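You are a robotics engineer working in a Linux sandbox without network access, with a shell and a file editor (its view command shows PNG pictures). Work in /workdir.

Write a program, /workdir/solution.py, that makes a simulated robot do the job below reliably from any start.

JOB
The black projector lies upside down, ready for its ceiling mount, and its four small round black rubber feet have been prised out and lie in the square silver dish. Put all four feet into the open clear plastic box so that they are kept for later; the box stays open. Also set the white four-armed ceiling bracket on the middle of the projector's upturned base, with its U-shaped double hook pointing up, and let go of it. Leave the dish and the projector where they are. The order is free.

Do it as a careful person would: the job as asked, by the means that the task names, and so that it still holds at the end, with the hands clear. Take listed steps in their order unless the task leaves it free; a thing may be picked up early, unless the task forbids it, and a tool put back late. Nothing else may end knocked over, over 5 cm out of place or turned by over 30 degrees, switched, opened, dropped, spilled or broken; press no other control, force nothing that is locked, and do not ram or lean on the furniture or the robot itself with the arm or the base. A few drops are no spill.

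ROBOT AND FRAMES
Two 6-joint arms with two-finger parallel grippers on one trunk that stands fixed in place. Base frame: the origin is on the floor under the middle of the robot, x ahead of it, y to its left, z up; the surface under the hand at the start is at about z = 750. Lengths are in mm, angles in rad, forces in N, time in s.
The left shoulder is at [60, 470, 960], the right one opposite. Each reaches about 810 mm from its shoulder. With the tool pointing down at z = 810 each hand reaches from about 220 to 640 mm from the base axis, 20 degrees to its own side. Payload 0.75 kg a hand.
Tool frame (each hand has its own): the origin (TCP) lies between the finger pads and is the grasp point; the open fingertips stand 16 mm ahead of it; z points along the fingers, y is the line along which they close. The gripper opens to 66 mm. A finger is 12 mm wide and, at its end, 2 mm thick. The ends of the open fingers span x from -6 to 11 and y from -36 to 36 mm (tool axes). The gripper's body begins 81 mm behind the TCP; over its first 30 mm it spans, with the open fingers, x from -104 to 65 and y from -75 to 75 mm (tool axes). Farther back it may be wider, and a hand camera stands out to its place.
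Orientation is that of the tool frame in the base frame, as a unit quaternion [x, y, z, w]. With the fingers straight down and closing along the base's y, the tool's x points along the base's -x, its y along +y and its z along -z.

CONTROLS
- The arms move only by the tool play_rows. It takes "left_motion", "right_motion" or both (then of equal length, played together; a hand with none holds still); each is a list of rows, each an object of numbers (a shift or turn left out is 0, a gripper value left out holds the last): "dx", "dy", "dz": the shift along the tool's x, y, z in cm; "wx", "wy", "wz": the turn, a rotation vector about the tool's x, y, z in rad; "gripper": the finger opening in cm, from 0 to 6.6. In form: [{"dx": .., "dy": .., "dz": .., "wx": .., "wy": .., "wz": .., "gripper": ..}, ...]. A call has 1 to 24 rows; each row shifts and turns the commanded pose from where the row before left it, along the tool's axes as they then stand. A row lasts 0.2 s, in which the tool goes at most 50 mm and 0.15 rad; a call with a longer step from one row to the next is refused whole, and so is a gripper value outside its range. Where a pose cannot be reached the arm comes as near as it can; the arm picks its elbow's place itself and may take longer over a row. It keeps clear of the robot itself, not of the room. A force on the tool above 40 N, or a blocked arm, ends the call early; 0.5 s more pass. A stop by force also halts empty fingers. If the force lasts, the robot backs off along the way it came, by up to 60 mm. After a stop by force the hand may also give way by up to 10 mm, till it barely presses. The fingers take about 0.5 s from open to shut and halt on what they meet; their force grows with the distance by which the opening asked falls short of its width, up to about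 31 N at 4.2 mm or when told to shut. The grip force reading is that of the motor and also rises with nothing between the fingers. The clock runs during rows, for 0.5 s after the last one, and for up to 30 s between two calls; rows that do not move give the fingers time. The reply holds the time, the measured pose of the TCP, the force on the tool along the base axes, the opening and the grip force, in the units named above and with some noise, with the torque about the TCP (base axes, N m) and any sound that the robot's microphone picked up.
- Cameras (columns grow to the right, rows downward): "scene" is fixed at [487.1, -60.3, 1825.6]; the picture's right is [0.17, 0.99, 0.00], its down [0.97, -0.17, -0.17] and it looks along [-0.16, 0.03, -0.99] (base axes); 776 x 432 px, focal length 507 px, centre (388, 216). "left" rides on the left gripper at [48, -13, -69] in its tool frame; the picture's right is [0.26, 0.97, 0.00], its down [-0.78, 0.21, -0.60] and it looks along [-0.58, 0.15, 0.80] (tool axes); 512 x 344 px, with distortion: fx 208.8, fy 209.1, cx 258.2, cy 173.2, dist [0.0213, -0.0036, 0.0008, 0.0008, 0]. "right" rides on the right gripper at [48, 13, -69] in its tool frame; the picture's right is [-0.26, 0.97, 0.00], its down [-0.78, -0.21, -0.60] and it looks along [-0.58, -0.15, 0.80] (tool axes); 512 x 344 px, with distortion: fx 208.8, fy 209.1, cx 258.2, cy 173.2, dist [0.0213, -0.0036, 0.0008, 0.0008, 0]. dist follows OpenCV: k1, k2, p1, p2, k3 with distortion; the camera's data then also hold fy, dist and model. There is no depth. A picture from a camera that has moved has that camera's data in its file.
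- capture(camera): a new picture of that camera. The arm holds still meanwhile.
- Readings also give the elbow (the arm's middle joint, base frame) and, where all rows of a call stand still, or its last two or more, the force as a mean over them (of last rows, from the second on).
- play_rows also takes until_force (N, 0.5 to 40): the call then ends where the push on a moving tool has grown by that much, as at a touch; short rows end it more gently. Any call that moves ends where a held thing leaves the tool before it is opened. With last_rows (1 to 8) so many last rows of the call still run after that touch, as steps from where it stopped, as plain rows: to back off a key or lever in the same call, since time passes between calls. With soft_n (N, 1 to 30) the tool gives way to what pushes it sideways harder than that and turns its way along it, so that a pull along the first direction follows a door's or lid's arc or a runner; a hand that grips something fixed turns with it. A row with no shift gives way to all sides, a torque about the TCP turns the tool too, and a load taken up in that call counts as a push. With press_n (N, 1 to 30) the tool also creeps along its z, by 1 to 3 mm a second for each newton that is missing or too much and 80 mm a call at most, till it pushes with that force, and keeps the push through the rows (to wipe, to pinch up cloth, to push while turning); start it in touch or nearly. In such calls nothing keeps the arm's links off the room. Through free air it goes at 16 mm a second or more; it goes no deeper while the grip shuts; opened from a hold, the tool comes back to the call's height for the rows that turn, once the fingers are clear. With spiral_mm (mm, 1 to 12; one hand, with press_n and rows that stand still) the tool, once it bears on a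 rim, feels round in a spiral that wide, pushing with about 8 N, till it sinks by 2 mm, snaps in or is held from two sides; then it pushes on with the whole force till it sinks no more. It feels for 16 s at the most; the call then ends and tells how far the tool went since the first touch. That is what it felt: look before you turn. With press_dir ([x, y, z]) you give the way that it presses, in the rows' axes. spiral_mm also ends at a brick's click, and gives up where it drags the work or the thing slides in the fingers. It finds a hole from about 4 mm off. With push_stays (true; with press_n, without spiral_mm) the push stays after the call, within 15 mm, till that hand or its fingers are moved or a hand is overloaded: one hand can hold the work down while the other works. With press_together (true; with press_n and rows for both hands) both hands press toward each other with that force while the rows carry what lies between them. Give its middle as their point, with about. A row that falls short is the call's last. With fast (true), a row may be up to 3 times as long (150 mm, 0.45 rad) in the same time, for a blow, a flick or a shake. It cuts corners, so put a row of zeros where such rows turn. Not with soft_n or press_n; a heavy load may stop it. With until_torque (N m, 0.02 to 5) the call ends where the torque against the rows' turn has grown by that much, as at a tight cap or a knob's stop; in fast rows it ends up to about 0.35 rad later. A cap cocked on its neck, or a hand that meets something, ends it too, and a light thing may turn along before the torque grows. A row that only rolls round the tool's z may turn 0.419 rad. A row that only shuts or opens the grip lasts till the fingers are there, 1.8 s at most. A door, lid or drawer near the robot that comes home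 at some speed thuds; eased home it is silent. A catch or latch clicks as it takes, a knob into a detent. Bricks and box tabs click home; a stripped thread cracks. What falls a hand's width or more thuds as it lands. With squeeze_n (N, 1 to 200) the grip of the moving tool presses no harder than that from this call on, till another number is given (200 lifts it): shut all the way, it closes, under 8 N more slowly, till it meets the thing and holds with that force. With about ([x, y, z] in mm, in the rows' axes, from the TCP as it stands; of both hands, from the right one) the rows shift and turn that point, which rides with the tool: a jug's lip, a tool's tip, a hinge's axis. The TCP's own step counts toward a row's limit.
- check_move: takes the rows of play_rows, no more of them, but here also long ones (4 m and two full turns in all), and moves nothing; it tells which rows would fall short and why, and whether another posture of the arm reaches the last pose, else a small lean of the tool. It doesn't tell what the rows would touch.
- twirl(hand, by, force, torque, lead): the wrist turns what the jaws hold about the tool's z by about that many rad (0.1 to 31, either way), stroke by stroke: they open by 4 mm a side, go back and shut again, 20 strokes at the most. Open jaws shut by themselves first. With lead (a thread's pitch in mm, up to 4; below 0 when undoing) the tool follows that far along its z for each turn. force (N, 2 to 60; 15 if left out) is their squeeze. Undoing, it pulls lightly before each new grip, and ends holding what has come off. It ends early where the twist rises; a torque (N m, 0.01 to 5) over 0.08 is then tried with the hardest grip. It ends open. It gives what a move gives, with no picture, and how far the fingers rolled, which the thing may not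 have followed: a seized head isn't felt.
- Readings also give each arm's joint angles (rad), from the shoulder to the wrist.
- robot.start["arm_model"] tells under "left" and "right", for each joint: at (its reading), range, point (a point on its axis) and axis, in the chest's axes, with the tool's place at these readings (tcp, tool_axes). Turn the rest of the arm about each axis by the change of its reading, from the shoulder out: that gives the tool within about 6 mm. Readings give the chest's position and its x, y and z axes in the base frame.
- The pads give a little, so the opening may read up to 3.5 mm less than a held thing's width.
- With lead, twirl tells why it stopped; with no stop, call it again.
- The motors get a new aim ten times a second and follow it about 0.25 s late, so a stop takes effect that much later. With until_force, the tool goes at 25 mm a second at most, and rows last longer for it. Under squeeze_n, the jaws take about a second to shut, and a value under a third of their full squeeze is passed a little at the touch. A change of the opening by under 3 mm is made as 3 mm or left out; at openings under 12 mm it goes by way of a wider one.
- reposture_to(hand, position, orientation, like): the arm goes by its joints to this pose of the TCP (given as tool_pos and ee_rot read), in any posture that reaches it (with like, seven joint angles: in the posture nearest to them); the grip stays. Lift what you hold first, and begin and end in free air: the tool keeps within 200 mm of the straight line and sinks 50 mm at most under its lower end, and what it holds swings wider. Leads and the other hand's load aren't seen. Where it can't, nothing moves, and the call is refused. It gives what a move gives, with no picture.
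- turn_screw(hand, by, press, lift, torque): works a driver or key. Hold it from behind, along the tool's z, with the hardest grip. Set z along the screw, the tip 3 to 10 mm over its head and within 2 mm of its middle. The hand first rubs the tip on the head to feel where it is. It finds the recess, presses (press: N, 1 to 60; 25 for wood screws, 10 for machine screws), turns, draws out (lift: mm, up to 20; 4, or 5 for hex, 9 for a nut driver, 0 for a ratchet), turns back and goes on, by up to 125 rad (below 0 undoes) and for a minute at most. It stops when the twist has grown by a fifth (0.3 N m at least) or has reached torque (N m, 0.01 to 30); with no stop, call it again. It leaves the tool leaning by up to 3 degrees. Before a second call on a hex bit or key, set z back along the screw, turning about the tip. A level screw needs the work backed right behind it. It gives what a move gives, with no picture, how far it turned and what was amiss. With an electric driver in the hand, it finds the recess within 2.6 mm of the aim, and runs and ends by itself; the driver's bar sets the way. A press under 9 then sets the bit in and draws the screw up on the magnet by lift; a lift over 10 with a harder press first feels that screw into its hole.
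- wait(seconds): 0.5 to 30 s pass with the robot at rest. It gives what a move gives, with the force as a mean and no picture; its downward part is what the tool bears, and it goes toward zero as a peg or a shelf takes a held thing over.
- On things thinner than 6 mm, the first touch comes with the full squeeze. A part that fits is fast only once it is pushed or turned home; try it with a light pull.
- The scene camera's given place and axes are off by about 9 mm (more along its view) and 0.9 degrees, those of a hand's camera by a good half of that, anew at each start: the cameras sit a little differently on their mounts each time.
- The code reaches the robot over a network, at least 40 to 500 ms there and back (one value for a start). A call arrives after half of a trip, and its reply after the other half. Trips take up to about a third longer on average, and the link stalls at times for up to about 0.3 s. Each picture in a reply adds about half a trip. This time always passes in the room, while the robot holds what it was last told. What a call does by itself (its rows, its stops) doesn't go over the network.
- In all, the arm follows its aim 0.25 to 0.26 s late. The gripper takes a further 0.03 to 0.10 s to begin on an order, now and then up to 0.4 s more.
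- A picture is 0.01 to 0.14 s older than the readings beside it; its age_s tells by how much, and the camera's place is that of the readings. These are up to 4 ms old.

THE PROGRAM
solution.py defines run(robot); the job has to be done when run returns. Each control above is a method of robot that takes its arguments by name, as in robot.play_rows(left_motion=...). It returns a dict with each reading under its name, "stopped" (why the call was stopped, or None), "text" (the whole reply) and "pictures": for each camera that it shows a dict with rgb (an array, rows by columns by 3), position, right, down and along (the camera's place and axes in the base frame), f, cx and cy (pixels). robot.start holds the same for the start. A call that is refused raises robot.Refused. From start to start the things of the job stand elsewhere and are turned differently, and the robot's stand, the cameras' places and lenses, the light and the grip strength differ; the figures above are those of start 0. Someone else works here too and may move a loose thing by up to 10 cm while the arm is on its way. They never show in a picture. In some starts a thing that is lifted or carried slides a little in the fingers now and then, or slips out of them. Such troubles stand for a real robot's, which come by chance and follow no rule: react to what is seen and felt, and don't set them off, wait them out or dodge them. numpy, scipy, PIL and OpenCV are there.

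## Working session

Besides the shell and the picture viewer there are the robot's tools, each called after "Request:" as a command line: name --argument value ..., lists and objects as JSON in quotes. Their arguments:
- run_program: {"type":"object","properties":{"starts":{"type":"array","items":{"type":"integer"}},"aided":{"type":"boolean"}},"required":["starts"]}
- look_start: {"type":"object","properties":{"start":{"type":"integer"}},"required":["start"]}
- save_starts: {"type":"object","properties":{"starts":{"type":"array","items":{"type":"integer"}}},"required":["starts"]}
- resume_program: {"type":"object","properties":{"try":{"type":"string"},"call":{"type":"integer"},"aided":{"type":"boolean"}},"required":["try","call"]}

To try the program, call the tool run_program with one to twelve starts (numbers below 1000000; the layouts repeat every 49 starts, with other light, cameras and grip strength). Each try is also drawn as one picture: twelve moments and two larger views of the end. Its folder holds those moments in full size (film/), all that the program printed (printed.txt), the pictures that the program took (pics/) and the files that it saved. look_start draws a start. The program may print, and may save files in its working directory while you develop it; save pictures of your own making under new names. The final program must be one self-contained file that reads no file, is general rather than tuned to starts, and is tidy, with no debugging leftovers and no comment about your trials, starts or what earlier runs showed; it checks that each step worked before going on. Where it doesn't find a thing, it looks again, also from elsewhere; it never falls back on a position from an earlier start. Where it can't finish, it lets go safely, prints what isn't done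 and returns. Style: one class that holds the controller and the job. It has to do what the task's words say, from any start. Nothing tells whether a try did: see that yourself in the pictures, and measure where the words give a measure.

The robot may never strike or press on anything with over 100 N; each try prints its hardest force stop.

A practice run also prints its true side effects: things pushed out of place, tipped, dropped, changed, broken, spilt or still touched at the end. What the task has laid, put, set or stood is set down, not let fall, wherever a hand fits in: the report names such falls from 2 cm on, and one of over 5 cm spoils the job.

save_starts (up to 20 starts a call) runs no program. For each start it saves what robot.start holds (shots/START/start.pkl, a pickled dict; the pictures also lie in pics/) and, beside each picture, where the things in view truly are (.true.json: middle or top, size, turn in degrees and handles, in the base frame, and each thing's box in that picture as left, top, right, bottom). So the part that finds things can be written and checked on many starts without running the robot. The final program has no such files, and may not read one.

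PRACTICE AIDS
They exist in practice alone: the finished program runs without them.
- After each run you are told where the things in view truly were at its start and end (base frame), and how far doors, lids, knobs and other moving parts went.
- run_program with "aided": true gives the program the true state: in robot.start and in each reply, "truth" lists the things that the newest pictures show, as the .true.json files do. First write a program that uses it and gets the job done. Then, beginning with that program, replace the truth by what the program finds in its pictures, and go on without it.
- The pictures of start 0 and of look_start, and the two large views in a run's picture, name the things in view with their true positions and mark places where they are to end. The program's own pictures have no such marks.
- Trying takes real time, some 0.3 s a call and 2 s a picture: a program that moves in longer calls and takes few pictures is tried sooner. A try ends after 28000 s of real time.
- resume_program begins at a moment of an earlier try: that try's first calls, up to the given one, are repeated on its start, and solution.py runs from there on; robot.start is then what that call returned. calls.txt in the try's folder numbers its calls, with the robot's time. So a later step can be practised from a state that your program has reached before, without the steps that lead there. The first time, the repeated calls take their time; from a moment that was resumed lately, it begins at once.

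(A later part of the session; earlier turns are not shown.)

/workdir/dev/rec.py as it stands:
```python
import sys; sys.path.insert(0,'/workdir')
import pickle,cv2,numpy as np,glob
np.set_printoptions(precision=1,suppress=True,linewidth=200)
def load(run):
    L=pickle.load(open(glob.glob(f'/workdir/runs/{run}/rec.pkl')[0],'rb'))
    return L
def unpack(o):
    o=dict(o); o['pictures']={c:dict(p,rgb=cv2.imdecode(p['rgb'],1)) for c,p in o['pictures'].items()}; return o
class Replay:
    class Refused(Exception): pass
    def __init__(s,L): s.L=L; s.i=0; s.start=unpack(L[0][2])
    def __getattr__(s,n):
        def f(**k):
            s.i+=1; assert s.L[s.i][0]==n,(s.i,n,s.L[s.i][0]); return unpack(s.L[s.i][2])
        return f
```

```bash
cd /workdir && sed -n 360,700p src.py
```

```text
        """The name, number and top of each block of the named things."""
        return [(name, k, self.things[name][2, 3] + block[5])
                for name in names if name in self.things for k, block in enumerate(BLOCKS[name])]

    def within(self, name, point):
        return self.outside(name, point) < 0

    def gap(self, points, names):
        """The distance of the points from the named things."""
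        gaps = [np.maximum(self.outside(name, points, k), points[..., 2] - top) for name, k, top in self.blocks(names)]
        return np.min(gaps + [np.full(points.shape[:-1], np.inf)], 0)

    def tallest_near(self, points, margin, names=tuple(BLOCKS)):
        tops = [top for name, k, top in self.blocks(names) if self.outside(name, points, k).min() < margin]
        return max([TABLE + 25] + tops)

    def crowding(self, poses, opening, names):
        """0 where the hand has room beside the named things, more as it nears them, infinite where it hits."""
        rings = [((-20, 20), opening / 2 + 28, -40), ((-8, 14), opening / 2 + 11, -5), ((65,), 35, -56),
                 ((-104, -70), 30, -81), ((-35, 35), 75, -81), ((65,), 35, -111), ((-35, 35), 75, -111),
                 ((-40, 40), 40, -160)]
        points = [(x, side * y, z) for xs, y, z in rings for x in xs for side in (-1, 0, 1)]
        return self.shortfall((self.gap(apply(poses, points), names).min(-1) - 3) / 20)

    def best_pose(self, arm, poses, cost, opening, names):
        """The cheapest pose that the arm can take without hitting the named things, or None."""
        cost = cost + self.strain(arm, poses) + self.crowding(poses, opening, names)
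        return poses[cost.argmin()] if np.isfinite(cost.min()) else None

    # ------------------------------------------------------------------ pictures

    @staticmethod
    def given_pose(picture):
        u, _, v = np.linalg.svd(np.array([picture["right"], picture["down"], picture["along"]], float).T)
        pose = frame(picture["position"])
        pose[:3, :3] = u @ v
        return pose

    def look(self, arm=None):
        """A new picture from a hand's camera, or from the scene camera."""
        camera = arm.name if arm else "scene"
        picture = self.robot.capture(camera=camera)["pictures"][camera]
        red, green, blue = cv2.split(cv2.GaussianBlur(np.asarray(picture["rgb"], np.float32), (0, 0), 0.6))
        view = SimpleNamespace(
            arm=arm, index=arm.index if arm else 2, given=self.given_pose(picture),
            focal=np.array([picture["f"], picture.get("fy", picture["f"])]), centre=(picture["cx"], picture["cy"]),
            dist=picture.get("dist", np.zeros(5)), light=np.maximum(red, blue), pale=green - 0.45 * red,
            redness=(red - green) / (red + 20), clear=np.ones(red.shape, np.uint8))
        if arm:
            view.joints = self.inverse(arm, view.given @ np.linalg.inv(arm.given_mount))
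            if self.opening(arm) > 0.9 * WIDE and arm.mount_share < 0.9:
                self.find_mount(view)
            self.hide_fingers(view)
        view.clear[cv2.dilate(np.uint8(blue > 1.3 * red + 25), np.ones((9, 9))) > 0] = 0
        view.pose = self.camera_pose(view, self.errors[view.index])
        return view

    def camera_pose(self, view, error):
        if view.arm:
            return self.forward(view.arm, view.joints + error) @ view.arm.mount
        return view.given @ frame(error[:3], error[3:])

    @staticmethod
    def project(view, points):
        local = (points - view.pose[:3, 3]) @ view.pose[:3, :3]
        x, y = (local[..., axis] / np.maximum(local[..., 2], 1.0) for axis in (0, 1))
        k1, k2, p1, p2 = view.dist[:4]
        r = np.minimum(x * x + y * y, 4)
        gain = 1 + k1 * r + k2 * r * r + np.clip(2 * p1 * y + 2 * p2 * x, -0.1, 0.1)
        return np.stack([x * gain + p2 * r, y * gain + p1 * r], -1) * view.focal + view.centre

    @staticmethod
    def sample(image, pixels, mode="nearest"):
        return map_coordinates(image, [pixels[..., 1], pixels[..., 0]], np.float32, order=1, mode=mode)

    @staticmethod
    def cast(view, points, height):
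        """Where the camera's rays through the points meet a level plane."""
        eye = view.pose[:3, 3]
        return eye + (points - eye) * (height - eye[2]) / (points - eye)[..., 2:]

    @staticmethod
    def ground(centre, half, step):
        x, y = step * np.mgrid[-half:half + 1, -half:half + 1]
        return np.stack([x, y, 0 * x], -1) + centre

    def overhead(self, view, image, ground):
        """The image laid onto a level grid of points, and where it is seen."""
        pixels = self.project(view, ground)
        return self.sample(image, pixels), self.sample(view.clear, pixels, "constant") > 0.99

    def edges_in(self, view, pose, points, tangents):
        """The pixels of edge points, and the outward direction at each."""
        pixels = self.project(view, apply(pose, points))
        return pixels, unit(self.project(view, apply(pose, points + 0.2 * tangents)) - pixels)[:, ::-1] * [-1, 1]

    def fit_edges(self, view, image, points, tangents, pose, spread, bloom=0.0):
        """Moves edges, bright inside, onto those of the image, as far as the covariance `spread` lets them."""
        def moved(by):
            return pose @ frame(by[:3], by[3:])

        shift, stiffness = np.zeros(6), np.linalg.inv(spread)
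        for window in (10, 7, 5, 3, 2, 2) if view.arm else (4, 3, 2, 2):
            pixels, across = self.edges_in(view, moved(shift), points, tangents)
            offsets = np.arange(-window, window + 0.01, 0.2)
            line = pixels[:, None] + offsets[:, None] * across[:, None]
            clear = self.sample(view.clear, line, "constant") > 0.99
            drop = (self.sample(image, line - across[:, None]) - self.sample(image, line + across[:, None])) * clear
            found = pixels + across * offsets[(drop * (1 - 0.4 * (offsets / window) ** 2)).argmax(1), None]
            seen = clear[:, len(offsets) // 2]
            strong = seen & (drop.max(1) > 7)
            for _ in range(3):
                now, *near = (self.project(view, apply(moved(shift + 1e-4 * e), points)) for e in np.eye(7, 6, -1))
                miss = ((found - now) * across).sum(1) - bloom
                slope = ((near - now) * across).sum(-1) * 1e4
                weighted = slope * strong / (miss ** 2 + (window / 3) ** 2) / 4
                shift += np.linalg.solve(weighted @ slope.T + stiffness, weighted @ miss - stiffness @ shift)
        fall = [self.sample(image, found - 1.5 * e) - self.sample(image, found + 1.5 * e) for e in np.eye(2)]
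        matched = strong & (np.abs(miss) < 1.3) & ((unit(np.stack(fall, 1)) * across).sum(1) > 0.9)
        return SimpleNamespace(pose=moved(shift), seen=seen.mean(), matched=matched.mean(),
                               noise=np.linalg.inv(weighted @ slope.T + 1e-3 * stiffness))

    def find_mount(self, view):
        """Finds how the camera sits on the hand from the outline of the open fingers."""
        arm, points, tangents = view.arm, [], []
        outline = (((-0.63, 0), (-0.358, 0.097, -1), np.linspace(2, 45, 16), 1),
                   ((9.46, 1), (0.19, 0.462, -1), np.linspace(14, 45, 12), -1),
                   ((9.53, 0), (0.358, 0, -1), (1.5, 3), -1),
                   ((TIP[0], 0), (1, 0, 0), np.linspace(-3, 3, 5), -1))
        for side in (-1, 1):
            for (x, y), way, stops, sense in outline:
                way = np.multiply(way, [1, side, 1])
                points += [[x, side * (self.opening(arm) / 2 + y), TIP[2]] + stop * way for stop in stops]
                tangents += [side * sense * way] * len(stops)
        view.pose = arm.given_mount
        eye = view.pose[:3, 3]
        points, tangents = np.array(points), np.array(tangents)
        across = self.edges_in(view, frame(), points, tangents)[1]
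        shifts = np.mgrid[-16:17, -16:17, -16:17].reshape(3, -1).T
        pixels = self.project(view, points + shifts[:, None])
        rise = self.sample(view.light, pixels + 2.5 * across) - self.sample(view.light, pixels - 2.5 * across)
        start = frame(eye + shifts[np.clip(rise, -20, 40).sum(1).argmax()])
        fit = self.fit_edges(view, -view.light, points - eye, tangents, start, np.diag([4.0] * 3 + [0.005] * 3) ** 2)
        if fit.matched > max(arm.mount_share, 0.55):
            arm.mount, arm.mount_share = frame(eye) @ np.linalg.inv(fit.pose) @ arm.given_mount, fit.matched

    def hide_fingers(self, view):
        view.pose = view.arm.mount
        inner = self.opening(view.arm) / 2
        cuts = [[(x, inner + y, TIP[2] - back) for x in (-0.7 - 0.36 * back, 9.6 + 0.2 * back) for y in (0, thick)]
                for back, thick in ((0, 2), (15, 8), (30, 15), (45, 23), (55, 45), (65, 60), (75, 60))]
        for side in (-1, 1):
            for near, far in zip(cuts, cuts[1:]):
                corners = self.project(view, np.multiply(near + far, [1, side, 1]))
                cv2.fillConvexPoly(view.clear, cv2.convexHull(np.int32(corners.round())), 0)
        view.clear = cv2.erode(view.clear, np.ones((7, 7)))

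    # ------------------------------------------------------------------ finding things

    @staticmethod
    def outline(length, width, radius, pose, wall=0.0, spacing=5.0):
        """Edge points of a rounded rectangle: place, outward normal and the depth of the wall below."""
        angles = np.linspace(0, np.pi / 2, 12) + np.pi / 2 * np.arange(4)[:, None]
        corners = np.array([[1, 1], [-1, 1], [-1, -1], [1, -1]]) * [length / 2 - radius, width / 2 - radius]
        normals = np.stack([np.cos(angles), np.sin(angles)], -1)
        ring = np.concatenate([corners[:, None] + radius * normals, normals], -1).reshape(-1, 4)
        ring = np.vstack([ring, ring[:1]])
        along = np.r_[0, np.cumsum(np.linalg.norm(np.diff(ring[:, :2], axis=0), axis=1))]
        stops = np.linspace(0, along[-1], int(along[-1] / spacing), endpoint=False)
        x, y, nx, ny = (np.interp(stops, along, column) for column in ring.T)
        return np.c_[apply(pose, np.c_[x, y, 0 * x]), np.c_[nx, ny, 0 * x] @ pose[:3, :3].T, wall + 0 * x]

    def build_models(self):
        """For each thing its edges, their height, its symmetry and how much being less red than the table counts."""
        disc, arms = self.outline(142, 142, 71, frame((0, 0, 26)), 2), []
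        for root, hole in zip(ARM_ROOTS, ARM_HOLES):
            way = unit(hole - root)
            end = level((*hole, 0), np.degrees(np.arctan2(way[1], way[0])))
            pad = self.outline(63, 21, 10.5, end @ frame((-20, 0, 2)), 2, 4)
            bar = self.outline(120, 21, 1, end @ frame((-60, 0, 22)), 1)
            arms += [pad[(pad[:, :2] - hole) @ way > -16],
                     bar[((bar[:, :2] - hole) @ way < -30) & (np.hypot(*bar[:, :2].T) > 76)]]
            disc = disc[np.linalg.norm(disc[:, :2] - root - 12 * way, axis=1) > 17]
        stickers = [self.outline(*size, frame((x, y, SEAT[2])), spacing=2.5) for x, y, *size in STICKERS]
        body = self.outline(304, 276, 30, frame((4, 2, 86)), 55, 10)
        body = body[(body[:, 1] > -120) | (np.abs(body[:, 0] - 82) > 55)]
        table = {"dish": (self.outline(90, 90, 13, frame((0, 0, 11.5)), spacing=4), 11.5, 90, 150),
                 "box": (self.outline(162, 90, 24, frame((0, 0, 60))), 60, 180, 100),
                 "bracket": (np.vstack([disc] + arms), 24, 360, 0),
                 "projector": (np.vstack([body] + stickers), SEAT[2], 360, 150)}
        return {name: SimpleNamespace(edges=edges, top=top, period=period, grey=grey)
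                for name, (edges, top, period, grey) in table.items()}

    @staticmethod
    def silhouette(view, model, pose):
        """The model's edge points as this camera sees them: a wall that faces it shows its lower edge."""
        points, normals = model.edges[:, :3].copy(), model.edges[:, 3:6]
        eye = apply(np.linalg.inv(pose), view.pose[:3, 3])
        points[:, 2] -= model.edges[:, 6] * (((eye - points) * normals).sum(1) > 0)
        return points, normals

    def search(self, view, image, model, guess, reach, swing):
        """The level pose near the guess at which the model's edges agree best with those of the image."""
        step, centre = 3.0, guess[:3, 3] + [0, 0, model.top]
        size, span = int(1.3 * np.hypot(*model.edges[:, :2].T).max() / step), int(reach / step)
        flat, seen = self.overhead(view, image, self.ground(centre, size + span, step))
        slope = np.stack(np.gradient(cv2.GaussianBlur(flat, (0, 0), 1.2)), -1)
        slope *= (cv2.erode(np.uint8(seen), np.ones((3, 3))) / np.sqrt((slope ** 2).sum(-1) + 25))[..., None]
        best, turns = (-np.inf, guess), int(min(swing, model.period / 2) / 5)
        for yaw in yaw_of(guess) + 5 * np.arange(-turns, turns + 1):
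            pose = level(guess[:3, 3], yaw)
            points, normals = self.silhouette(view, model, pose)
            cells = np.round((self.cast(view, apply(pose, points), centre[2]) - centre)[:, :2] / step).astype(int)
            template = np.zeros((2 * size + 1, 2 * size + 1, 2), np.float32)
            np.add.at(template, tuple(np.clip(cells + size, 0, 2 * size).T), -normals @ pose[:2, :3].T)
            _, score, _, (j, i) = cv2.minMaxLoc(cv2.matchTemplate(slope, template, cv2.TM_CCORR))
            if score > best[0]:
                best = (score, frame((step * (i - span), step * (j - span), 0)) @ pose)
        return best[1]

    def sensitivity(self, view, pose):
        """How each of the filter's errors would seem to move a thing at this pose in this picture."""
        effect, error = np.zeros((6, len(self.doubt))), self.errors[view.index]
        for k, nudge in enumerate(1e-4 * np.eye(6)):
            seems = view.pose @ np.linalg.inv(self.camera_pose(view, error + nudge)) @ pose
            effect[:, 6 * view.index + k] = change(pose, seems) * 1e4
        return effect

    def match(self, view, name, guess, reach, swing=180):
        """Searches for a thing round a guess and fits its outline."""
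        model = self.models[name]
        view.pose = self.camera_pose(view, self.errors[view.index])
        image = view.pale - model.grey * view.redness
        pose = self.search(view, image, model, guess, reach, swing)
        effect = self.sensitivity(view, pose)
        spread = effect @ self.doubt @ effect.T + np.diag([10, 10, 1.5, 0.01, 0.01, 0.1]) ** 2
        points, normals = self.silhouette(view, model, pose)
        return self.fit_edges(view, image, points, np.cross([0, 0, 1], normals), pose, spread, 0.4 if view.arm else 0.2)

    def learn(self, view, name, fit, height):
        """Takes a sighting into the filter. A thing that is not where it was has been moved, and starts afresh."""
        slot = self.errors.size + 3 * list(BLOCKS).index(name) + np.arange(3)
        noise = fit.noise + np.diag([0.7, 0.7, 1.0, 0.01, 0.01, 0.005]) ** 2 * (1 if view.arm else 4)
        fresh = level((*fit.pose[:2, 3], height), yaw_of(fit.pose))
        for before, drift in [(self.things.get(name), 1.5), (fresh, 100)][name not in self.things:]:
            self.doubt[slot, slot] += np.square([drift, drift, drift / 100])
            effect = self.sensitivity(view, before)
            effect[np.ix_([0, 1, 5], slot)] = before[:3, :3].T
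            surprise, spread = change(before, fit.pose), effect @ self.doubt @ effect.T + noise
            oddness = surprise @ np.linalg.solve(spread, surprise)
            if oddness < 20:
                break
        gain = self.doubt @ effect.T @ np.linalg.inv(spread)
        step = gain @ surprise
        self.doubt -= gain @ spread @ gain.T
        self.errors += step[:self.errors.size].reshape(self.errors.shape)
        self.things[name] = before
        for other, (x, y, turn) in zip(BLOCKS, step[self.errors.size:].reshape(-1, 3)):
            if other in self.things:
                self.things[other] = frame((x, y, 0)) @ self.things[other] @ frame(turn=(0, 0, turn))
        view.pose = self.camera_pose(view, self.errors[view.index])
        if view.arm:
            joints = 6 * view.index + np.arange(6)
            self.doubt[joints, joints] += np.square([0.001, 0.001, 0.002, 0.003, 0.003, 0.003])

    def observe(self, view, name, around=None):
        """Looks for a thing in a picture, first where it was, and notes where it is; tells whether it was seen."""
        guesses = [(self.things[name], reach) for reach in (20, 140)] if name in self.things else []
        if around is not None:
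            guesses.append((frame(around), 250 if view.arm else 560))
            if name == "bracket" and "projector" in self.things:
                guesses.append((self.things["projector"] @ frame(SEAT), 120))
        rivals = {"dish", "box", "projector"} - {name} if name in FLOORS else ()
        best = None
        for guess, reach in guesses:
            near = reach < 50
            fit = self.match(view, name, guess, reach, 10 if near else 180)
            needed = max(0.25, 0.6 * fit.seen) if near else max(0.35, 0.68 * fit.seen)
            if fit.matched < needed or any(self.within(rival, fit.pose[:3, 3]) for rival in rivals):
                continue
            if best is None or fit.matched > best[0].matched + 0.05:
                best = fit, guess[2, 3]
                if fit.matched > max(0.4, 0.8 * fit.seen):
                    break
        if best:
            self.learn(view, name, *best)
        return best is not None

    def survey(self):
        """Clears the view and finds the things with the scene camera; gives the names of those it saw."""
        for arm in self.arms:
            self.park(arm)
        self.scene = self.look()
        return [name for name in ("projector", "box", "dish", "bracket") if self.observe(self.scene, name, MIDDLE)]

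    def find(self, *names):
        """Finds the things with the scene camera, or else with the hands' cameras; tells whether all were seen."""
        missing = set(names) - set(self.survey())
        if missing:
            missing -= set(self.survey())
        for place in MIDDLE + np.outer([-100, -300, 100, 300], [0, 1, 0]):
            if missing:
                arm = self.nearest_arm(place)
                view = self.look_at(arm, place, (-120, 0, 230), self.heading(arm, place), WIDE)
                missing = {name for name in missing if not (view and self.observe(view, name, place))}
        return not missing

    def look_at(self, arm, point, sight, yaw, opening=None):
        """A picture with `point` at the place `sight` of the tool frame and the hand turned near to yaw, or None."""
        for other in self.arms:
            if other is not arm:
                self.park(other)
        turns, leans = combinations(np.arange(-180, 180, 15), np.arange(0, 41, 5))
        poses = self.hand_pose(point, yaw + turns, leans, self.heading(arm, point), sight)
        cost = np.abs(turns) / 60 + leans / 20
        pose = self.best_pose(arm, poses, cost, opening or self.opening(arm), self.things)
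        if pose is None:
            return None
        self.travel(arm, pose, opening)
        return self.look(arm)

    def inspect(self, arm, name, sight, yaw=None, opening=None):
        """Finds a thing with a hand's camera, if need be from other sides; gives the picture that shows it, or None."""
        for turn in (0, 40, -40):
            point = self.things[name][:3, 3] + [0, 0, self.models[name].top]
            view = self.look_at(arm, point, sight, turn + (self.heading(arm, point) if yaw is None else yaw), opening)
            if view and arm.mount_share > 0 and self.observe(view, name):
                return view
            if turn or not self.observe(self.look(), name):
                self.survey()
        return None

    def feet_in(self, view, centre, reach):
        """The places of the small round black spots that a picture shows round a point."""
        step = 0.5 if view.arm else 1.0
        ground = self.ground((*centre[:2], TABLE + 5), int(reach / step), step)
        light, seen = self.overhead(view, view.light, ground)
        disc = cv2.getStructuringElement(cv2.MORPH_ELLIPSE, (int(20 / step) + 1,) * 2)
        shade = light / (cv2.morphologyEx(light, cv2.MORPH_CLOSE, disc) + 1)
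        feet = []
        for limit in (0.62, 0.5, 0.4):
```

```bash
cd /workdir && sed -n 700,1010p src.py; cat dev/suffix.py; cat dev/build.sh; cat dev/ed.py
```

```text
        for limit in (0.62, 0.5, 0.4):
            count, labels, boxes, middles = cv2.connectedComponentsWithStats(np.uint8((shade < limit) & seen))
            for k in range(1, count):
                left, top, wide, high, area = boxes[k]
                if not 35 < area * step ** 2 < 190:
                    continue
                spot = np.argwhere(labels[top:top + high, left:left + wide] == k) + [top, left]
                short, long = 4 * step * np.sqrt(np.abs(np.linalg.eigvalsh(np.cov(spot.T))))
                place = ground[tuple(spot.T)].mean(0)
                round_ = short > 5.5 and long < 17 and area * step ** 2 > 0.92 * np.pi * short * long / 4
                black = self.sample(view.redness, self.project(view, place[None]))[0] < (0.2 if view.arm else 0.4)
                floor = TABLE + max([0] + [FLOORS[name] for name in FLOORS if self.within(name, place)])
                place = self.cast(view, place, floor + 2.5) - [0, 0, 2.5]
                if round_ and black and all(np.linalg.norm(place - foot) > 7 for foot in feet):
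                    feet.append(place)
        return [foot for foot in feet if not self.within("projector", foot) and not self.within("bracket", foot)]

    # ------------------------------------------------------------------ the feet

    def nearest_arm(self, *points):
        return min(self.arms, key=lambda arm: max(np.linalg.norm(point - arm.shoulder) for point in points))

    def in_box(self, foot):
        return self.outside("box", foot) < -10

    def foot_grasp(self, arm, foot, others):
        """A pose with the fingertips on both sides of a foot, clear of the dish's wall and of other feet."""
        heading = self.heading(arm, foot)
        turns, leans = combinations(np.arange(-120, 121, 10), np.arange(0, 36, 2.5))
        poses = self.hand_pose(foot, heading + turns, leans, heading)
        tips = apply(poses, [TIP + (x, y, 0) for x in (-5, 0, 5) for y in (-NARROW / 2 - 2, NARROW / 2 + 2)])
        room = np.abs(self.outside("dish", tips) + 4) - 6
        for other in others:
            room = np.minimum(room, np.linalg.norm(tips - other, axis=-1) - 5)
        cost = np.clip(3 - room.min(1), 0, 10) / 3 + np.ptp(tips[..., 2], axis=1) / 4 + np.abs(turns) / 200
        return self.best_pose(arm, poses, cost, NARROW, ("box", "bracket", "projector"))

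    def pick_foot(self, arm, foot):
        """Comes down over a foot till a close look finds it under the fingers, and grips it; tells whether it is held."""
        others = []
        for _ in range(3):
            grasp = self.foot_grasp(arm, foot, others)
            if grasp is None:
                return False
            self.travel(arm, raised(grasp, 22), NARROW)
            self.settle(arm, raised(grasp, 22), 4.0)
            view = self.look(arm)
            if self.within("dish", foot):
                self.observe(view, "dish")
            aimed, feet = foot, self.loose_feet(view, foot, 110)
            if not feet:
                return False
            foot, *others = feet
            if np.linalg.norm(foot - aimed) < 8:
                break
        else:
            return False
        grasp = frame(foot - aimed) @ grasp
        self.settle(arm, raised(grasp, 8), 1.6)
        self.touch_down(arm, grasp, 0.006)
        if self.miss(arm, grasp) < 4.5:
            self.take(arm)
        self.lift(arm, 30)
        return self.holds_foot(arm)

    def box_yaw(self, arm):
        """The hand's yaw at which its fingers open along the box."""
        heading = self.heading(arm, self.things["box"][:3, 3])
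        return heading + wrap(yaw_of(self.things["box"]) + 90 - heading, 180)

    def put_foot(self, arm):
        """Brings the held foot down to the floor of the box and lets go; tells whether it was held till then."""
        for _ in range(4):
            if not self.inspect(arm, "box", (-10, 0, 50), self.box_yaw(arm)) or not self.holds_foot(arm):
                return False
            spot = apply(self.things["box"], (*BOX_SPOTS[self.feet_in_box % FEET], FLOORS["box"] + 56))
            leans = np.arange(0, 13.0)
            poses = self.hand_pose(spot, self.box_yaw(arm), leans, self.heading(arm, spot), (0, 0, TIP[2] - 50))
            goal = self.best_pose(arm, poses, leans / 4, NARROW, ("bracket", "projector"))
            if goal is None:
                return False
            if np.linalg.norm((goal - self.tool(arm))[:2, 3]) < 50:
                self.settle(arm, raised(goal, 70), 3.0)
                self.lower(arm, goal)
                held = self.holds_foot(arm)
                self.let_go(arm)
                return held
        return False

    def count_feet(self, arm):
        """Counts the feet in the box, from more sides if some seem to be missing."""
        counts = []
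        for turn in (0, 50, -50):
            view = self.inspect(arm, "box", (0, 0, 70), self.box_yaw(arm) + turn, WIDE)
            if view:
                counts.append(sum(self.in_box(foot) for foot in self.feet_in(view, self.things["box"][:3, 3], 90)))
                self.feet_in_box = max(counts)
                if self.feet_in_box >= FEET:
                    break

    def loose_feet(self, view, centre, reach):
        """The feet outside the box that a picture shows, nearest first, but for spots that twice gave no foot."""
        feet = [foot for foot in (self.feet_in(view, centre, reach) if view else []) if not self.in_box(foot)
                and sum(np.linalg.norm(foot - spot) < 6 for spot in self.missed_spots) < 2]
        return sorted(feet, key=lambda foot: np.linalg.norm(foot - centre))

    def feet_to_fetch(self):
        """Yields feet that are not yet in the box: those in the dish, then those on the table round about."""
        arm = self.nearest_arm(self.things["dish"][:3, 3], self.things["box"][:3, 3])
        if self.feet_in_box < FEET:
            view = self.inspect(arm, "dish", (-10, 0, 100), opening=WIDE)
            yield from self.loose_feet(view, self.things["dish"][:3, 3], 60)
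        self.count_feet(arm)
        if self.feet_in_box < FEET:
            self.survey()
            dish, box = (self.things[name][:3, 3] for name in ("dish", "box"))
            middle = (dish + box) / 2
            round_about = apply(level(middle, np.arange(0, 360, 60)), [(170, 0, 0)])[:, 0]
            for place in [middle, *self.loose_feet(self.scene, middle, 350)[:5], dish, box, *round_about]:
                view = self.look_at(arm, place, (-20, 0, 130), self.heading(arm, place) - 30, WIDE)
                yield from self.loose_feet(view, place, 130)

    def stow_foot(self):
        """Moves one foot into the box; tells whether there is none left to move."""
        for foot in self.feet_to_fetch():
            arm = self.nearest_arm(foot, self.things["box"][:3, 3])
            if self.foot_grasp(arm, foot, []) is None:
                continue
            if not self.pick_foot(arm, foot):
                self.missed_spots.append(foot)
            elif self.put_foot(arm):
                self.feet_in_box += 1
            if arm.taken_at is not None:
                self.free_hand(arm)
            return False
        return True

    # ------------------------------------------------------------------ the bracket

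    def bare_wood(self, ground):
        """Where the scene picture shows the table with nothing on it but the things of the job, and its near edge."""
        redness, seen = self.overhead(self.scene, self.scene.redness, ground)
        grey = np.median(redness[self.within("projector", ground)])
        wood = np.median(redness[seen & (redness > grey + 0.15)])
        share = cv2.medianBlur((redness - grey) / (wood - grey), 3)
        bare = np.uint8(seen & (share > 0.35) & (share < 1.6))
        edge = ground[(bare.mean(1) > 0.3).argmax(), 0, 0]
        covered = apply(self.things["bracket"], self.models["bracket"].edges[:, :3])
        bare[cKDTree(self.cast(self.scene, covered, TABLE)).query(ground)[0] < 18] = 1
        bare[self.gap(ground, BLOCKS) < 14] = 1
        return bare, edge

    def standing_risk(self, places):
        """How risky it is to stand the bracket on the table at each of these poses; it may straddle the dish."""
        step, half = 4.0, 125
        bare, table_edge = self.bare_wood(self.ground(MIDDLE, half, step))
        room = step * cv2.distanceTransform(bare, cv2.DIST_L2, 5)
        edges, risk = self.models["bracket"].edges[:, :3], np.zeros(len(places))
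        for part, over_dish in ((edges[edges[:, 2] < 10][::3], np.inf), (edges[edges[:, 2] > 10][::4], 0.7)):
            open_ = np.isfinite(risk)
            points = apply(places[open_], part)
            clearance = np.minimum(self.gap(points, ("box", "projector")), points[..., 0] - table_edge).min(1)
            unknown = self.sample(room, (points - MIDDLE)[..., 1::-1] / step + half).min(1)
            beside_dish = 2 * self.shortfall((self.outside("dish", points).min(1) - 1) / 20)
            risk[open_] += (3 * self.shortfall((clearance - 5) / 25) + 4 * self.shortfall(unknown / 26)
                            + np.minimum(beside_dish, over_dish))
        return risk

    def holding_cost(self, arm, poses):
        cost = self.strain(arm, poses)
        able = np.isfinite(cost)
        cost[able] += 3 * self.crowding(poses[able], WIDE, ("box", "projector"))
        return cost

    def plan_carry(self, under_way=None):
        """The first leg of the cheapest way to the projector, which may pass the bracket on by way of the table.

        A leg has an arm, a hold (the hand's pose in the bracket's frame), the place to which the bracket is slid before
        it is lifted, and its goal. A leg under way keeps its arm and hold. Gives None where there is no way.
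        """
        x, y, yaw = combinations(np.arange(240, 640, 9), np.arange(-200, 201, 9), np.arange(0, 360, 6))
        rests = level(np.stack([x, y, 0 * x + TABLE], 1), yaw)
        reaches = np.array([self.reach(arm, rests) for arm in self.arms])
        rests = rests[(reaches.min(0) < 670) & (reaches.max(0) < 730)]
        risk = self.standing_risk(rests)
        askew, flip = combinations([0, -4, 4, -8, 8], [0, 180])
        ends = np.vstack([self.things["projector"] @ level(SEAT, askew + flip), rests[np.isfinite(risk)]])
        risk = np.r_[np.abs(askew) / 4, risk[np.isfinite(risk)]]

        lengths = np.arange(0, 161, 10)
        shifts = apply(level((0, 0, 0), np.arange(0, 360, 20)), np.outer(lengths, [1, 0, 0]))
        slid = frame(shifts.reshape(-1, 3)) @ self.things["bracket"]
        sliding = self.standing_risk(slid).reshape(shifts.shape[:2]) + 1 + lengths / 80
        sliding = np.maximum.accumulate(np.where(lengths > 0, sliding, 0), axis=1).ravel()

        legs = []
        for arm in self.arms:
            for yaw, lean in zip(*combinations([HOOK_YAW, HOOK_YAW + 180], np.arange(0, 56, 5))):
                hold = self.hand_pose(HOOK_GRIP, yaw, lean, grip=TIP - [0, 0, 10])
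                holding, lifting = self.holding_cost(arm, ends @ hold), self.lifting_strain(arm, ends @ hold)
                here = self.holding_cost(arm, slid @ hold)
                starting = sliding + np.maximum(here[0], here) + self.lifting_strain(arm, slid @ hold)
                legs.append(SimpleNamespace(
                    number=len(legs), arm=arm, hold=hold, slid=slid[starting.argmin()], starting=starting.min(),
                    taking=holding + lifting, ending=holding + np.minimum(lifting / 3, 2) + risk + 2 + (lean / 50) ** 4))
        remaining = np.where(np.arange(len(ends)) < len(askew), 0, np.inf)
        for _ in range(2):
            remaining = np.min([remaining] + [leg.taking + (leg.ending + remaining).min() for leg in legs], 0)
        for leg in legs:
            leg.goal = ends[(leg.ending + remaining).argmin()]
            leg.cost = (leg.ending + remaining).min() + (0 if under_way else leg.starting)
        best = legs[under_way.number] if under_way else min(legs, key=lambda leg: leg.cost)
        return best if np.isfinite(best.cost) else None

    def take_bracket(self, arm, hold):
        """Grips the bracket across both plates of its hook, if it is still where the plan had it."""
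        planned = self.things["bracket"]
        if not self.inspect(arm, "bracket", (-60, 0, 150), yaw_of(planned @ hold @ DOWN), WIDE):
            return False
        grasp = self.things["bracket"] @ hold
        if (np.linalg.norm(change(planned, self.things["bracket"]) * [1, 1, 1, 0, 0, 200]) > 40
                or self.best_pose(arm, grasp[None], 0, WIDE, ("box", "projector")) is None):
            return False
        self.travel(arm, raised(grasp, 50))
        self.settle(arm, raised(grasp, 50), 3.0)
        fit = self.match(self.look(), "bracket", self.things["bracket"], 120, 45)
        if fit.matched > 0.3 and np.linalg.norm(change(self.things["bracket"], fit.pose)[:2]) > 12:
            return False
        self.lower(arm, grasp)
        self.settle(arm, grasp, 2.0)
        self.take(arm)
        if not self.holds_bracket(arm):
            self.let_go(arm)
        return self.holds_bracket(arm)

    def carry_over(self, arm, goal):
        """Lifts the held bracket and carries it over what stands between, till it hangs a little above its goal."""
        start, carried = self.tool(arm), np.linalg.inv(arm.taken_at) @ self.things["bracket"]
        swept = apply(self.path(arm, start, goal) @ carried, self.models["bracket"].edges[::3, :3])
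        height = self.tallest_near(swept, 25, ("box", "projector")) + 30
        up, over = (raised(pose, max(0, height - (pose @ carried)[2, 3])) for pose in (start, goal))
        for pose in (up, over):
            self.move(arm, pose, speed=20.0)
            self.settle(arm, pose, 4.0)

    def carry_bracket(self, leg):
        """Carries the held bracket along a leg, lines it up under the scene camera and sets it down."""
        arm = leg.arm
        for _ in range(3):
            self.carry_over(arm, leg.goal)
            view, before = self.look(), dict(self.things)
            if not any([self.observe(view, name) and np.linalg.norm(change(before[name], self.things[name])[:2]) > 15
                        for name in ("projector", "box", "dish")]):
                break
            leg = self.plan_carry(leg)
            if leg is None:
                raise InterruptedError("there is no place left for the bracket")
        carried = np.linalg.inv(arm.taken_at) @ self.things["bracket"]
        place = leg.goal @ carried
        self.lower(arm, raised(leg.goal, 25))
        hanging = self.tool(arm) @ carried
        fit = self.match(self.look(), "bracket", hanging, 30, 15)
        if fit.matched > 0.25:
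            carried = np.linalg.inv(self.tool(arm)) @ level((*fit.pose[:2, 3], hanging[2, 3]), yaw_of(fit.pose))
        goal = place @ np.linalg.inv(carried)
        self.settle(arm, raised(goal, 18), 2.5)
        self.touch_down(arm, goal, 0.016)
        self.things["bracket"] = level((*place[:2, 3], (leg.goal @ np.linalg.inv(leg.hold))[2, 3]), yaw_of(place))
        slot = self.errors.size + 3 * list(BLOCKS).index("bracket") + np.arange(3)
        self.doubt[slot, slot] += [1e4, 1e4, 1]
        self.let_go(arm)

    def bracket_seated(self):
        off = change(self.things["projector"] @ frame(SEAT), self.things["bracket"])
        return np.linalg.norm(off[:3]) < 9 and abs(wrap(np.degrees(off[5]), 180)) < 11

    def move_bracket(self):
        """Moves the bracket one leg nearer to its seat; tells whether there is no leg left to do."""
        if not self.find("bracket", "projector"):
            return True
        self.seated = self.bracket_seated()
        leg = None if self.seated else self.plan_carry()
        if leg and self.take_bracket(leg.arm, leg.hold):
            self.carry_bracket(leg)
        return leg is None

    # ------------------------------------------------------------------ the job

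    def repeat(self, step, times):
        for _ in range(times):
            if self.attempt(step):
                break

    def run(self):
        self.attempt(self.find, *BLOCKS)
        can_stow = "dish" in self.things and "box" in self.things
        if can_stow:
            self.repeat(self.stow_foot, 4 * FEET)
        self.repeat(self.move_bracket, 12)
        if can_stow and self.feet_in_box < FEET:
            self.repeat(self.stow_foot, 2 * FEET)
        for arm in self.arms:
            self.attempt(self.park, arm)
        if self.feet_in_box < FEET:
            print(f"Not done: only {self.feet_in_box} of {FEET} rubber feet were seen in the box.")
        if not self.seated:
            print("Not done: the bracket was not seen on the middle of the projector.")


def run(robot):
    ProjectorJob(robot).run()


# ---------------------------------------------------------------- development recorder
import pickle as _pk, time as _time, traceback as _tb
class _Rec:
    def __init__(s, r): s.r=r; s.start=r.start; s.Refused=r.Refused; s.log=[('start',{},s._pack(r.start))]
    def _pack(s,o):
        o=dict(o); o['pictures']={c:dict(p,rgb=cv2.imencode('.png',np.asarray(p['rgb'],np.uint8))[1]) for c,p in (o.get('pictures') or {}).items()}; return o
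    def __getattr__(s,n):
        def f(**k):
            o=getattr(s.r,n)(**k); s.log.append((n,k,s._pack(o))); return o
        return f
def _fmt(v):
    if isinstance(v,np.ndarray) and v.shape==(4,4):
        d=v@DOWN if v[2,2]<0 else v
        return '<%.1f %.1f %.1f y%.1f t%.1f>'%(*v[:3,3],yaw_of(d),np.degrees(np.arccos(min(1,d[2,2]))))
    if isinstance(v,np.ndarray): return str(np.round(v,1).tolist()) if v.size<8 else 'arr%s'%(v.shape,)
    if isinstance(v,SimpleNamespace):
        return v.name[0].upper() if hasattr(v,'name') else 'fit(%s %.2f/%.2f)'%(_fmt(v.pose),v.matched,v.seen) if hasattr(v,'matched') else 'leg(%s %s)'%(_fmt(v.arm),_fmt(v.goal)) if hasattr(v,'way') else 'view'+'RLS'[v.index]
    if isinstance(v,(list,tuple)): return '('+', '.join(map(_fmt,v))+')'
    if isinstance(v,float): return '%.1f'%v
    return str(v)
def _trace(job,rec,out):
    depth=[0]
    def wrapm(n):
        f=getattr(job,n)
        def g(*a,**k):
            i=len(out); out.append('%s unfinished'%n); depth[0]+=1; c=len(rec.log)
            try: r=f(*a,**k)
            except InterruptedError as ex:
                out[i]='%3d %s%s%s CUT %s'%(c,' '*(depth[0]-1),n,_fmt(a),str(ex)[:60]); raise
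            finally: depth[0]-=1
            x=''
            if n=='move':
                e=job.tool(a[0]); x=' err %s rot %.1f lag %s g %.1f'%(_fmt(apply(e,TIP)-apply(a[-1],TIP)),np.degrees(np.linalg.norm(change(e,a[-1])[3:])),np.round(a[0].extra_lag[int(job.holds_bracket(a[0]))]*1000).astype(int).tolist(),job.opening(a[0])); a=(a[0],a[-1]); k={}
            if n=='learn': x=' now %s errs %s'%(_fmt(job.things[a[1]]),_fmt(job.errors[a[0].index]*(57.3 if a[0].arm else np.array([1,1,1,57.3,57.3,57.3])))); a=a[:2]
            out[i]='%3d %s%s%s -> %s%s'%(c,' '*depth[0],n,_fmt(a+tuple(k.values())),_fmt(r),x); return r
        setattr(job,n,g)
    for n in 'move settle touch_down grip match learn survey inspect feet_in pick_foot put_foot count_feet stow_foot move_bracket plan_carry take_bracket carry_bracket carry_over bracket_seated lower sync free_hand let_go find'.split():
        if hasattr(job,n): wrapm(n)
def run(robot):
    rec=_Rec(robot); job=ProjectorJob(rec); out=[]; _trace(job,rec,out); t=_time.process_time()
    try: _hook(job); job.run()
    except Exception: out.append(_tb.format_exc()); print(out[-1][-600:])
    finally:
        open('trace.txt','w').write('\n'.join(out)+'\n'); _pk.dump(rec.log,open('rec.pkl','wb'))
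        print('calls',len(rec.log),'seated',job.seated,'cpu',round(_time.process_time()-t),'feet',job.feet_in_box)
def _hook(job): pass
#!/bin/sh
# dev build: src.py + recorder (+ optional hook file)
cd /workdir && cat src.py dev/suffix.py $1 > solution.py && python3 -c "import ast;ast.parse(open('solution.py').read())"
import re
class Ed:
    def __init__(s,p='/workdir/src.py'): s.p=p; s.t=open(p).read()
    def sub(s,a,b):
        assert s.t.count(a)==1,(s.t.count(a),a); s.t=s.t.replace(a,b)
    def method(s,name,new):
        m=re.search(r'^(    @staticmethod\n)?    def %s\(.*?(?=^    def |^    @|^    # ---|^\ndef )'%name,s.t,re.S|re.M); assert m,name
        s.t=s.t[:m.start()]+(new.strip('\n')+'\n\n' if new else '')+s.t[m.end():]
    def save(s): compile(s.t,'x','exec'); open(s.p,'w').write(s.t)
```

```bash
cd /workdir && cat dev/t_plan3.py; cat dev/truth.py; cat dev/calls.py; ls runs | tail -20; ls dev; ls shots | wc -l
```

```text
import sys,time; sys.path.insert(0,'/workdir/dev'); sys.path.insert(0,'/workdir')
import geo,pickle
from solution import *
from solution import _fmt
class Fake:
    def __init__(s,st): s.start=st; s.next=st
    def capture(s,camera): return s.next
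N={'dish':'screw dish','box':'food box','bracket':'ceiling bracket','projector':'projector'}
for s in map(int,sys.argv[1:]) if sys.argv[1:] else range(35):
    st,T=geo.start(s); J=ProjectorJob(Fake(st))
    for n,m in N.items(): t=T[m][0]; J.things[n]=level((*t['centre'][:2],750),t['yaw']+44.2*(n=='bracket'))
    d=J.things['dish'][:3,3]
    J.bare_wood=lambda g:(np.uint8((g[...,0]>d[0]-100)&(g[...,0]<d[0]+380)&~((g[...,0]>d[0]+300)&(abs(g[...,1]-d[1]+240)<12))),d[0]-100)
    o=[]
    for k in range(4):
        leg=J.plan_carry()
        if leg is None: o.append('NONE'); break
        sl=np.linalg.norm((leg.slid-J.things['bracket'])[:3,3]); g=np.array([leg.slid@leg.hold,leg.goal@leg.hold]); J.things['bracket']=B=leg.goal
        E=apply(B,J.models['bracket'].edges[:,:3])
        o.append('c%.1f %s t%d%s T%d/%d cr %.1f/%.1f'%(leg.cost,leg.arm.name[0],np.degrees(np.arccos(-leg.hold[2,2]))+.5,' SLIDE%d'%sl if sl else '',*J.lever(leg.arm,g),*J.crowding(g,66,('box','projector')))+('' if B[2,3]>800 else ' (%d,%d) gap %d dish %d'%(*B[:2,3],J.gap(E,('box','projector')).min(),J.outside('dish',E[E[:,2]<760]).min())))
        if J.bracket_seated(): break
    print(s,' | '.join(o))
import sys; sys.path.insert(0,'/workdir/dev')
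from rec import *
L=load(sys.argv[1]); last=None; out=[]
for i,(f,k,o) in enumerate(L):
    T=o.get('truth'); T=T.get('things',T) if isinstance(T,dict) else T
    if isinstance(T,dict): T=sum([v['things'] if isinstance(v,dict) else v for v in T.values()],[])
    v=sorted({(*map(int,t['centre']),int(t['yaw']),int(t['tilt'])) for t in T or [] if sys.argv[2] in t['name'] and 'yaw' in t})
    if v and v!=last: out.append('%d:%s'%(i,str(v).replace(' ',''))); last=v
print(' '.join(out))
import sys; sys.path.insert(0,'/workdir/dev')
from rec import *
from src import *
L=load(sys.argv[1]); J=ProjectorJob(Replay(L))
for i in range(int(sys.argv[2]),min(len(L),int(sys.argv[3]))):
    f,k,o=L[i]
    if f=='capture': continue
    h=k.get('hand') or ('left' if 'left_motion' in k else 'right'); a=J.arms[h=='left']; J.reading=o; q=J.joints(a)
    print(i,f[:4],h[0],len(k.get(h+'_motion',[])),np.round(o[h+'_tool_pos']).astype(int),'F',np.round(o[h+'_ft_force']).astype(int),'T',np.round(o[h+'_wrist_torque'],1),'el %.2f b %.2f'%(q[2],q[4]),o[h+'_grip_width'],(o['stopped'] or '')[10:45])
007_start1
007_start10
007_start25
007_start27
007_start3
007_start9
008_start1
008_start9
009_start9
010_start1
010_start4
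011_start1
011_start17
011_start27
012_start25
013_start27
014_start27
015_start25
015_start27
016_start27
base.py
build.sh
calls.py
ed.py
fingfit.py
geo.py
mont.py
rec.py
see.py
src_v1.py
suffix.py
t_bundle.py
t_fric.py
t_hand.py
t_off.py
t_plan.py
t_plan2.py
t_plan3.py
t_scene.py
t_stop.py
t_tau.py
tab.py
truth.py
35
```

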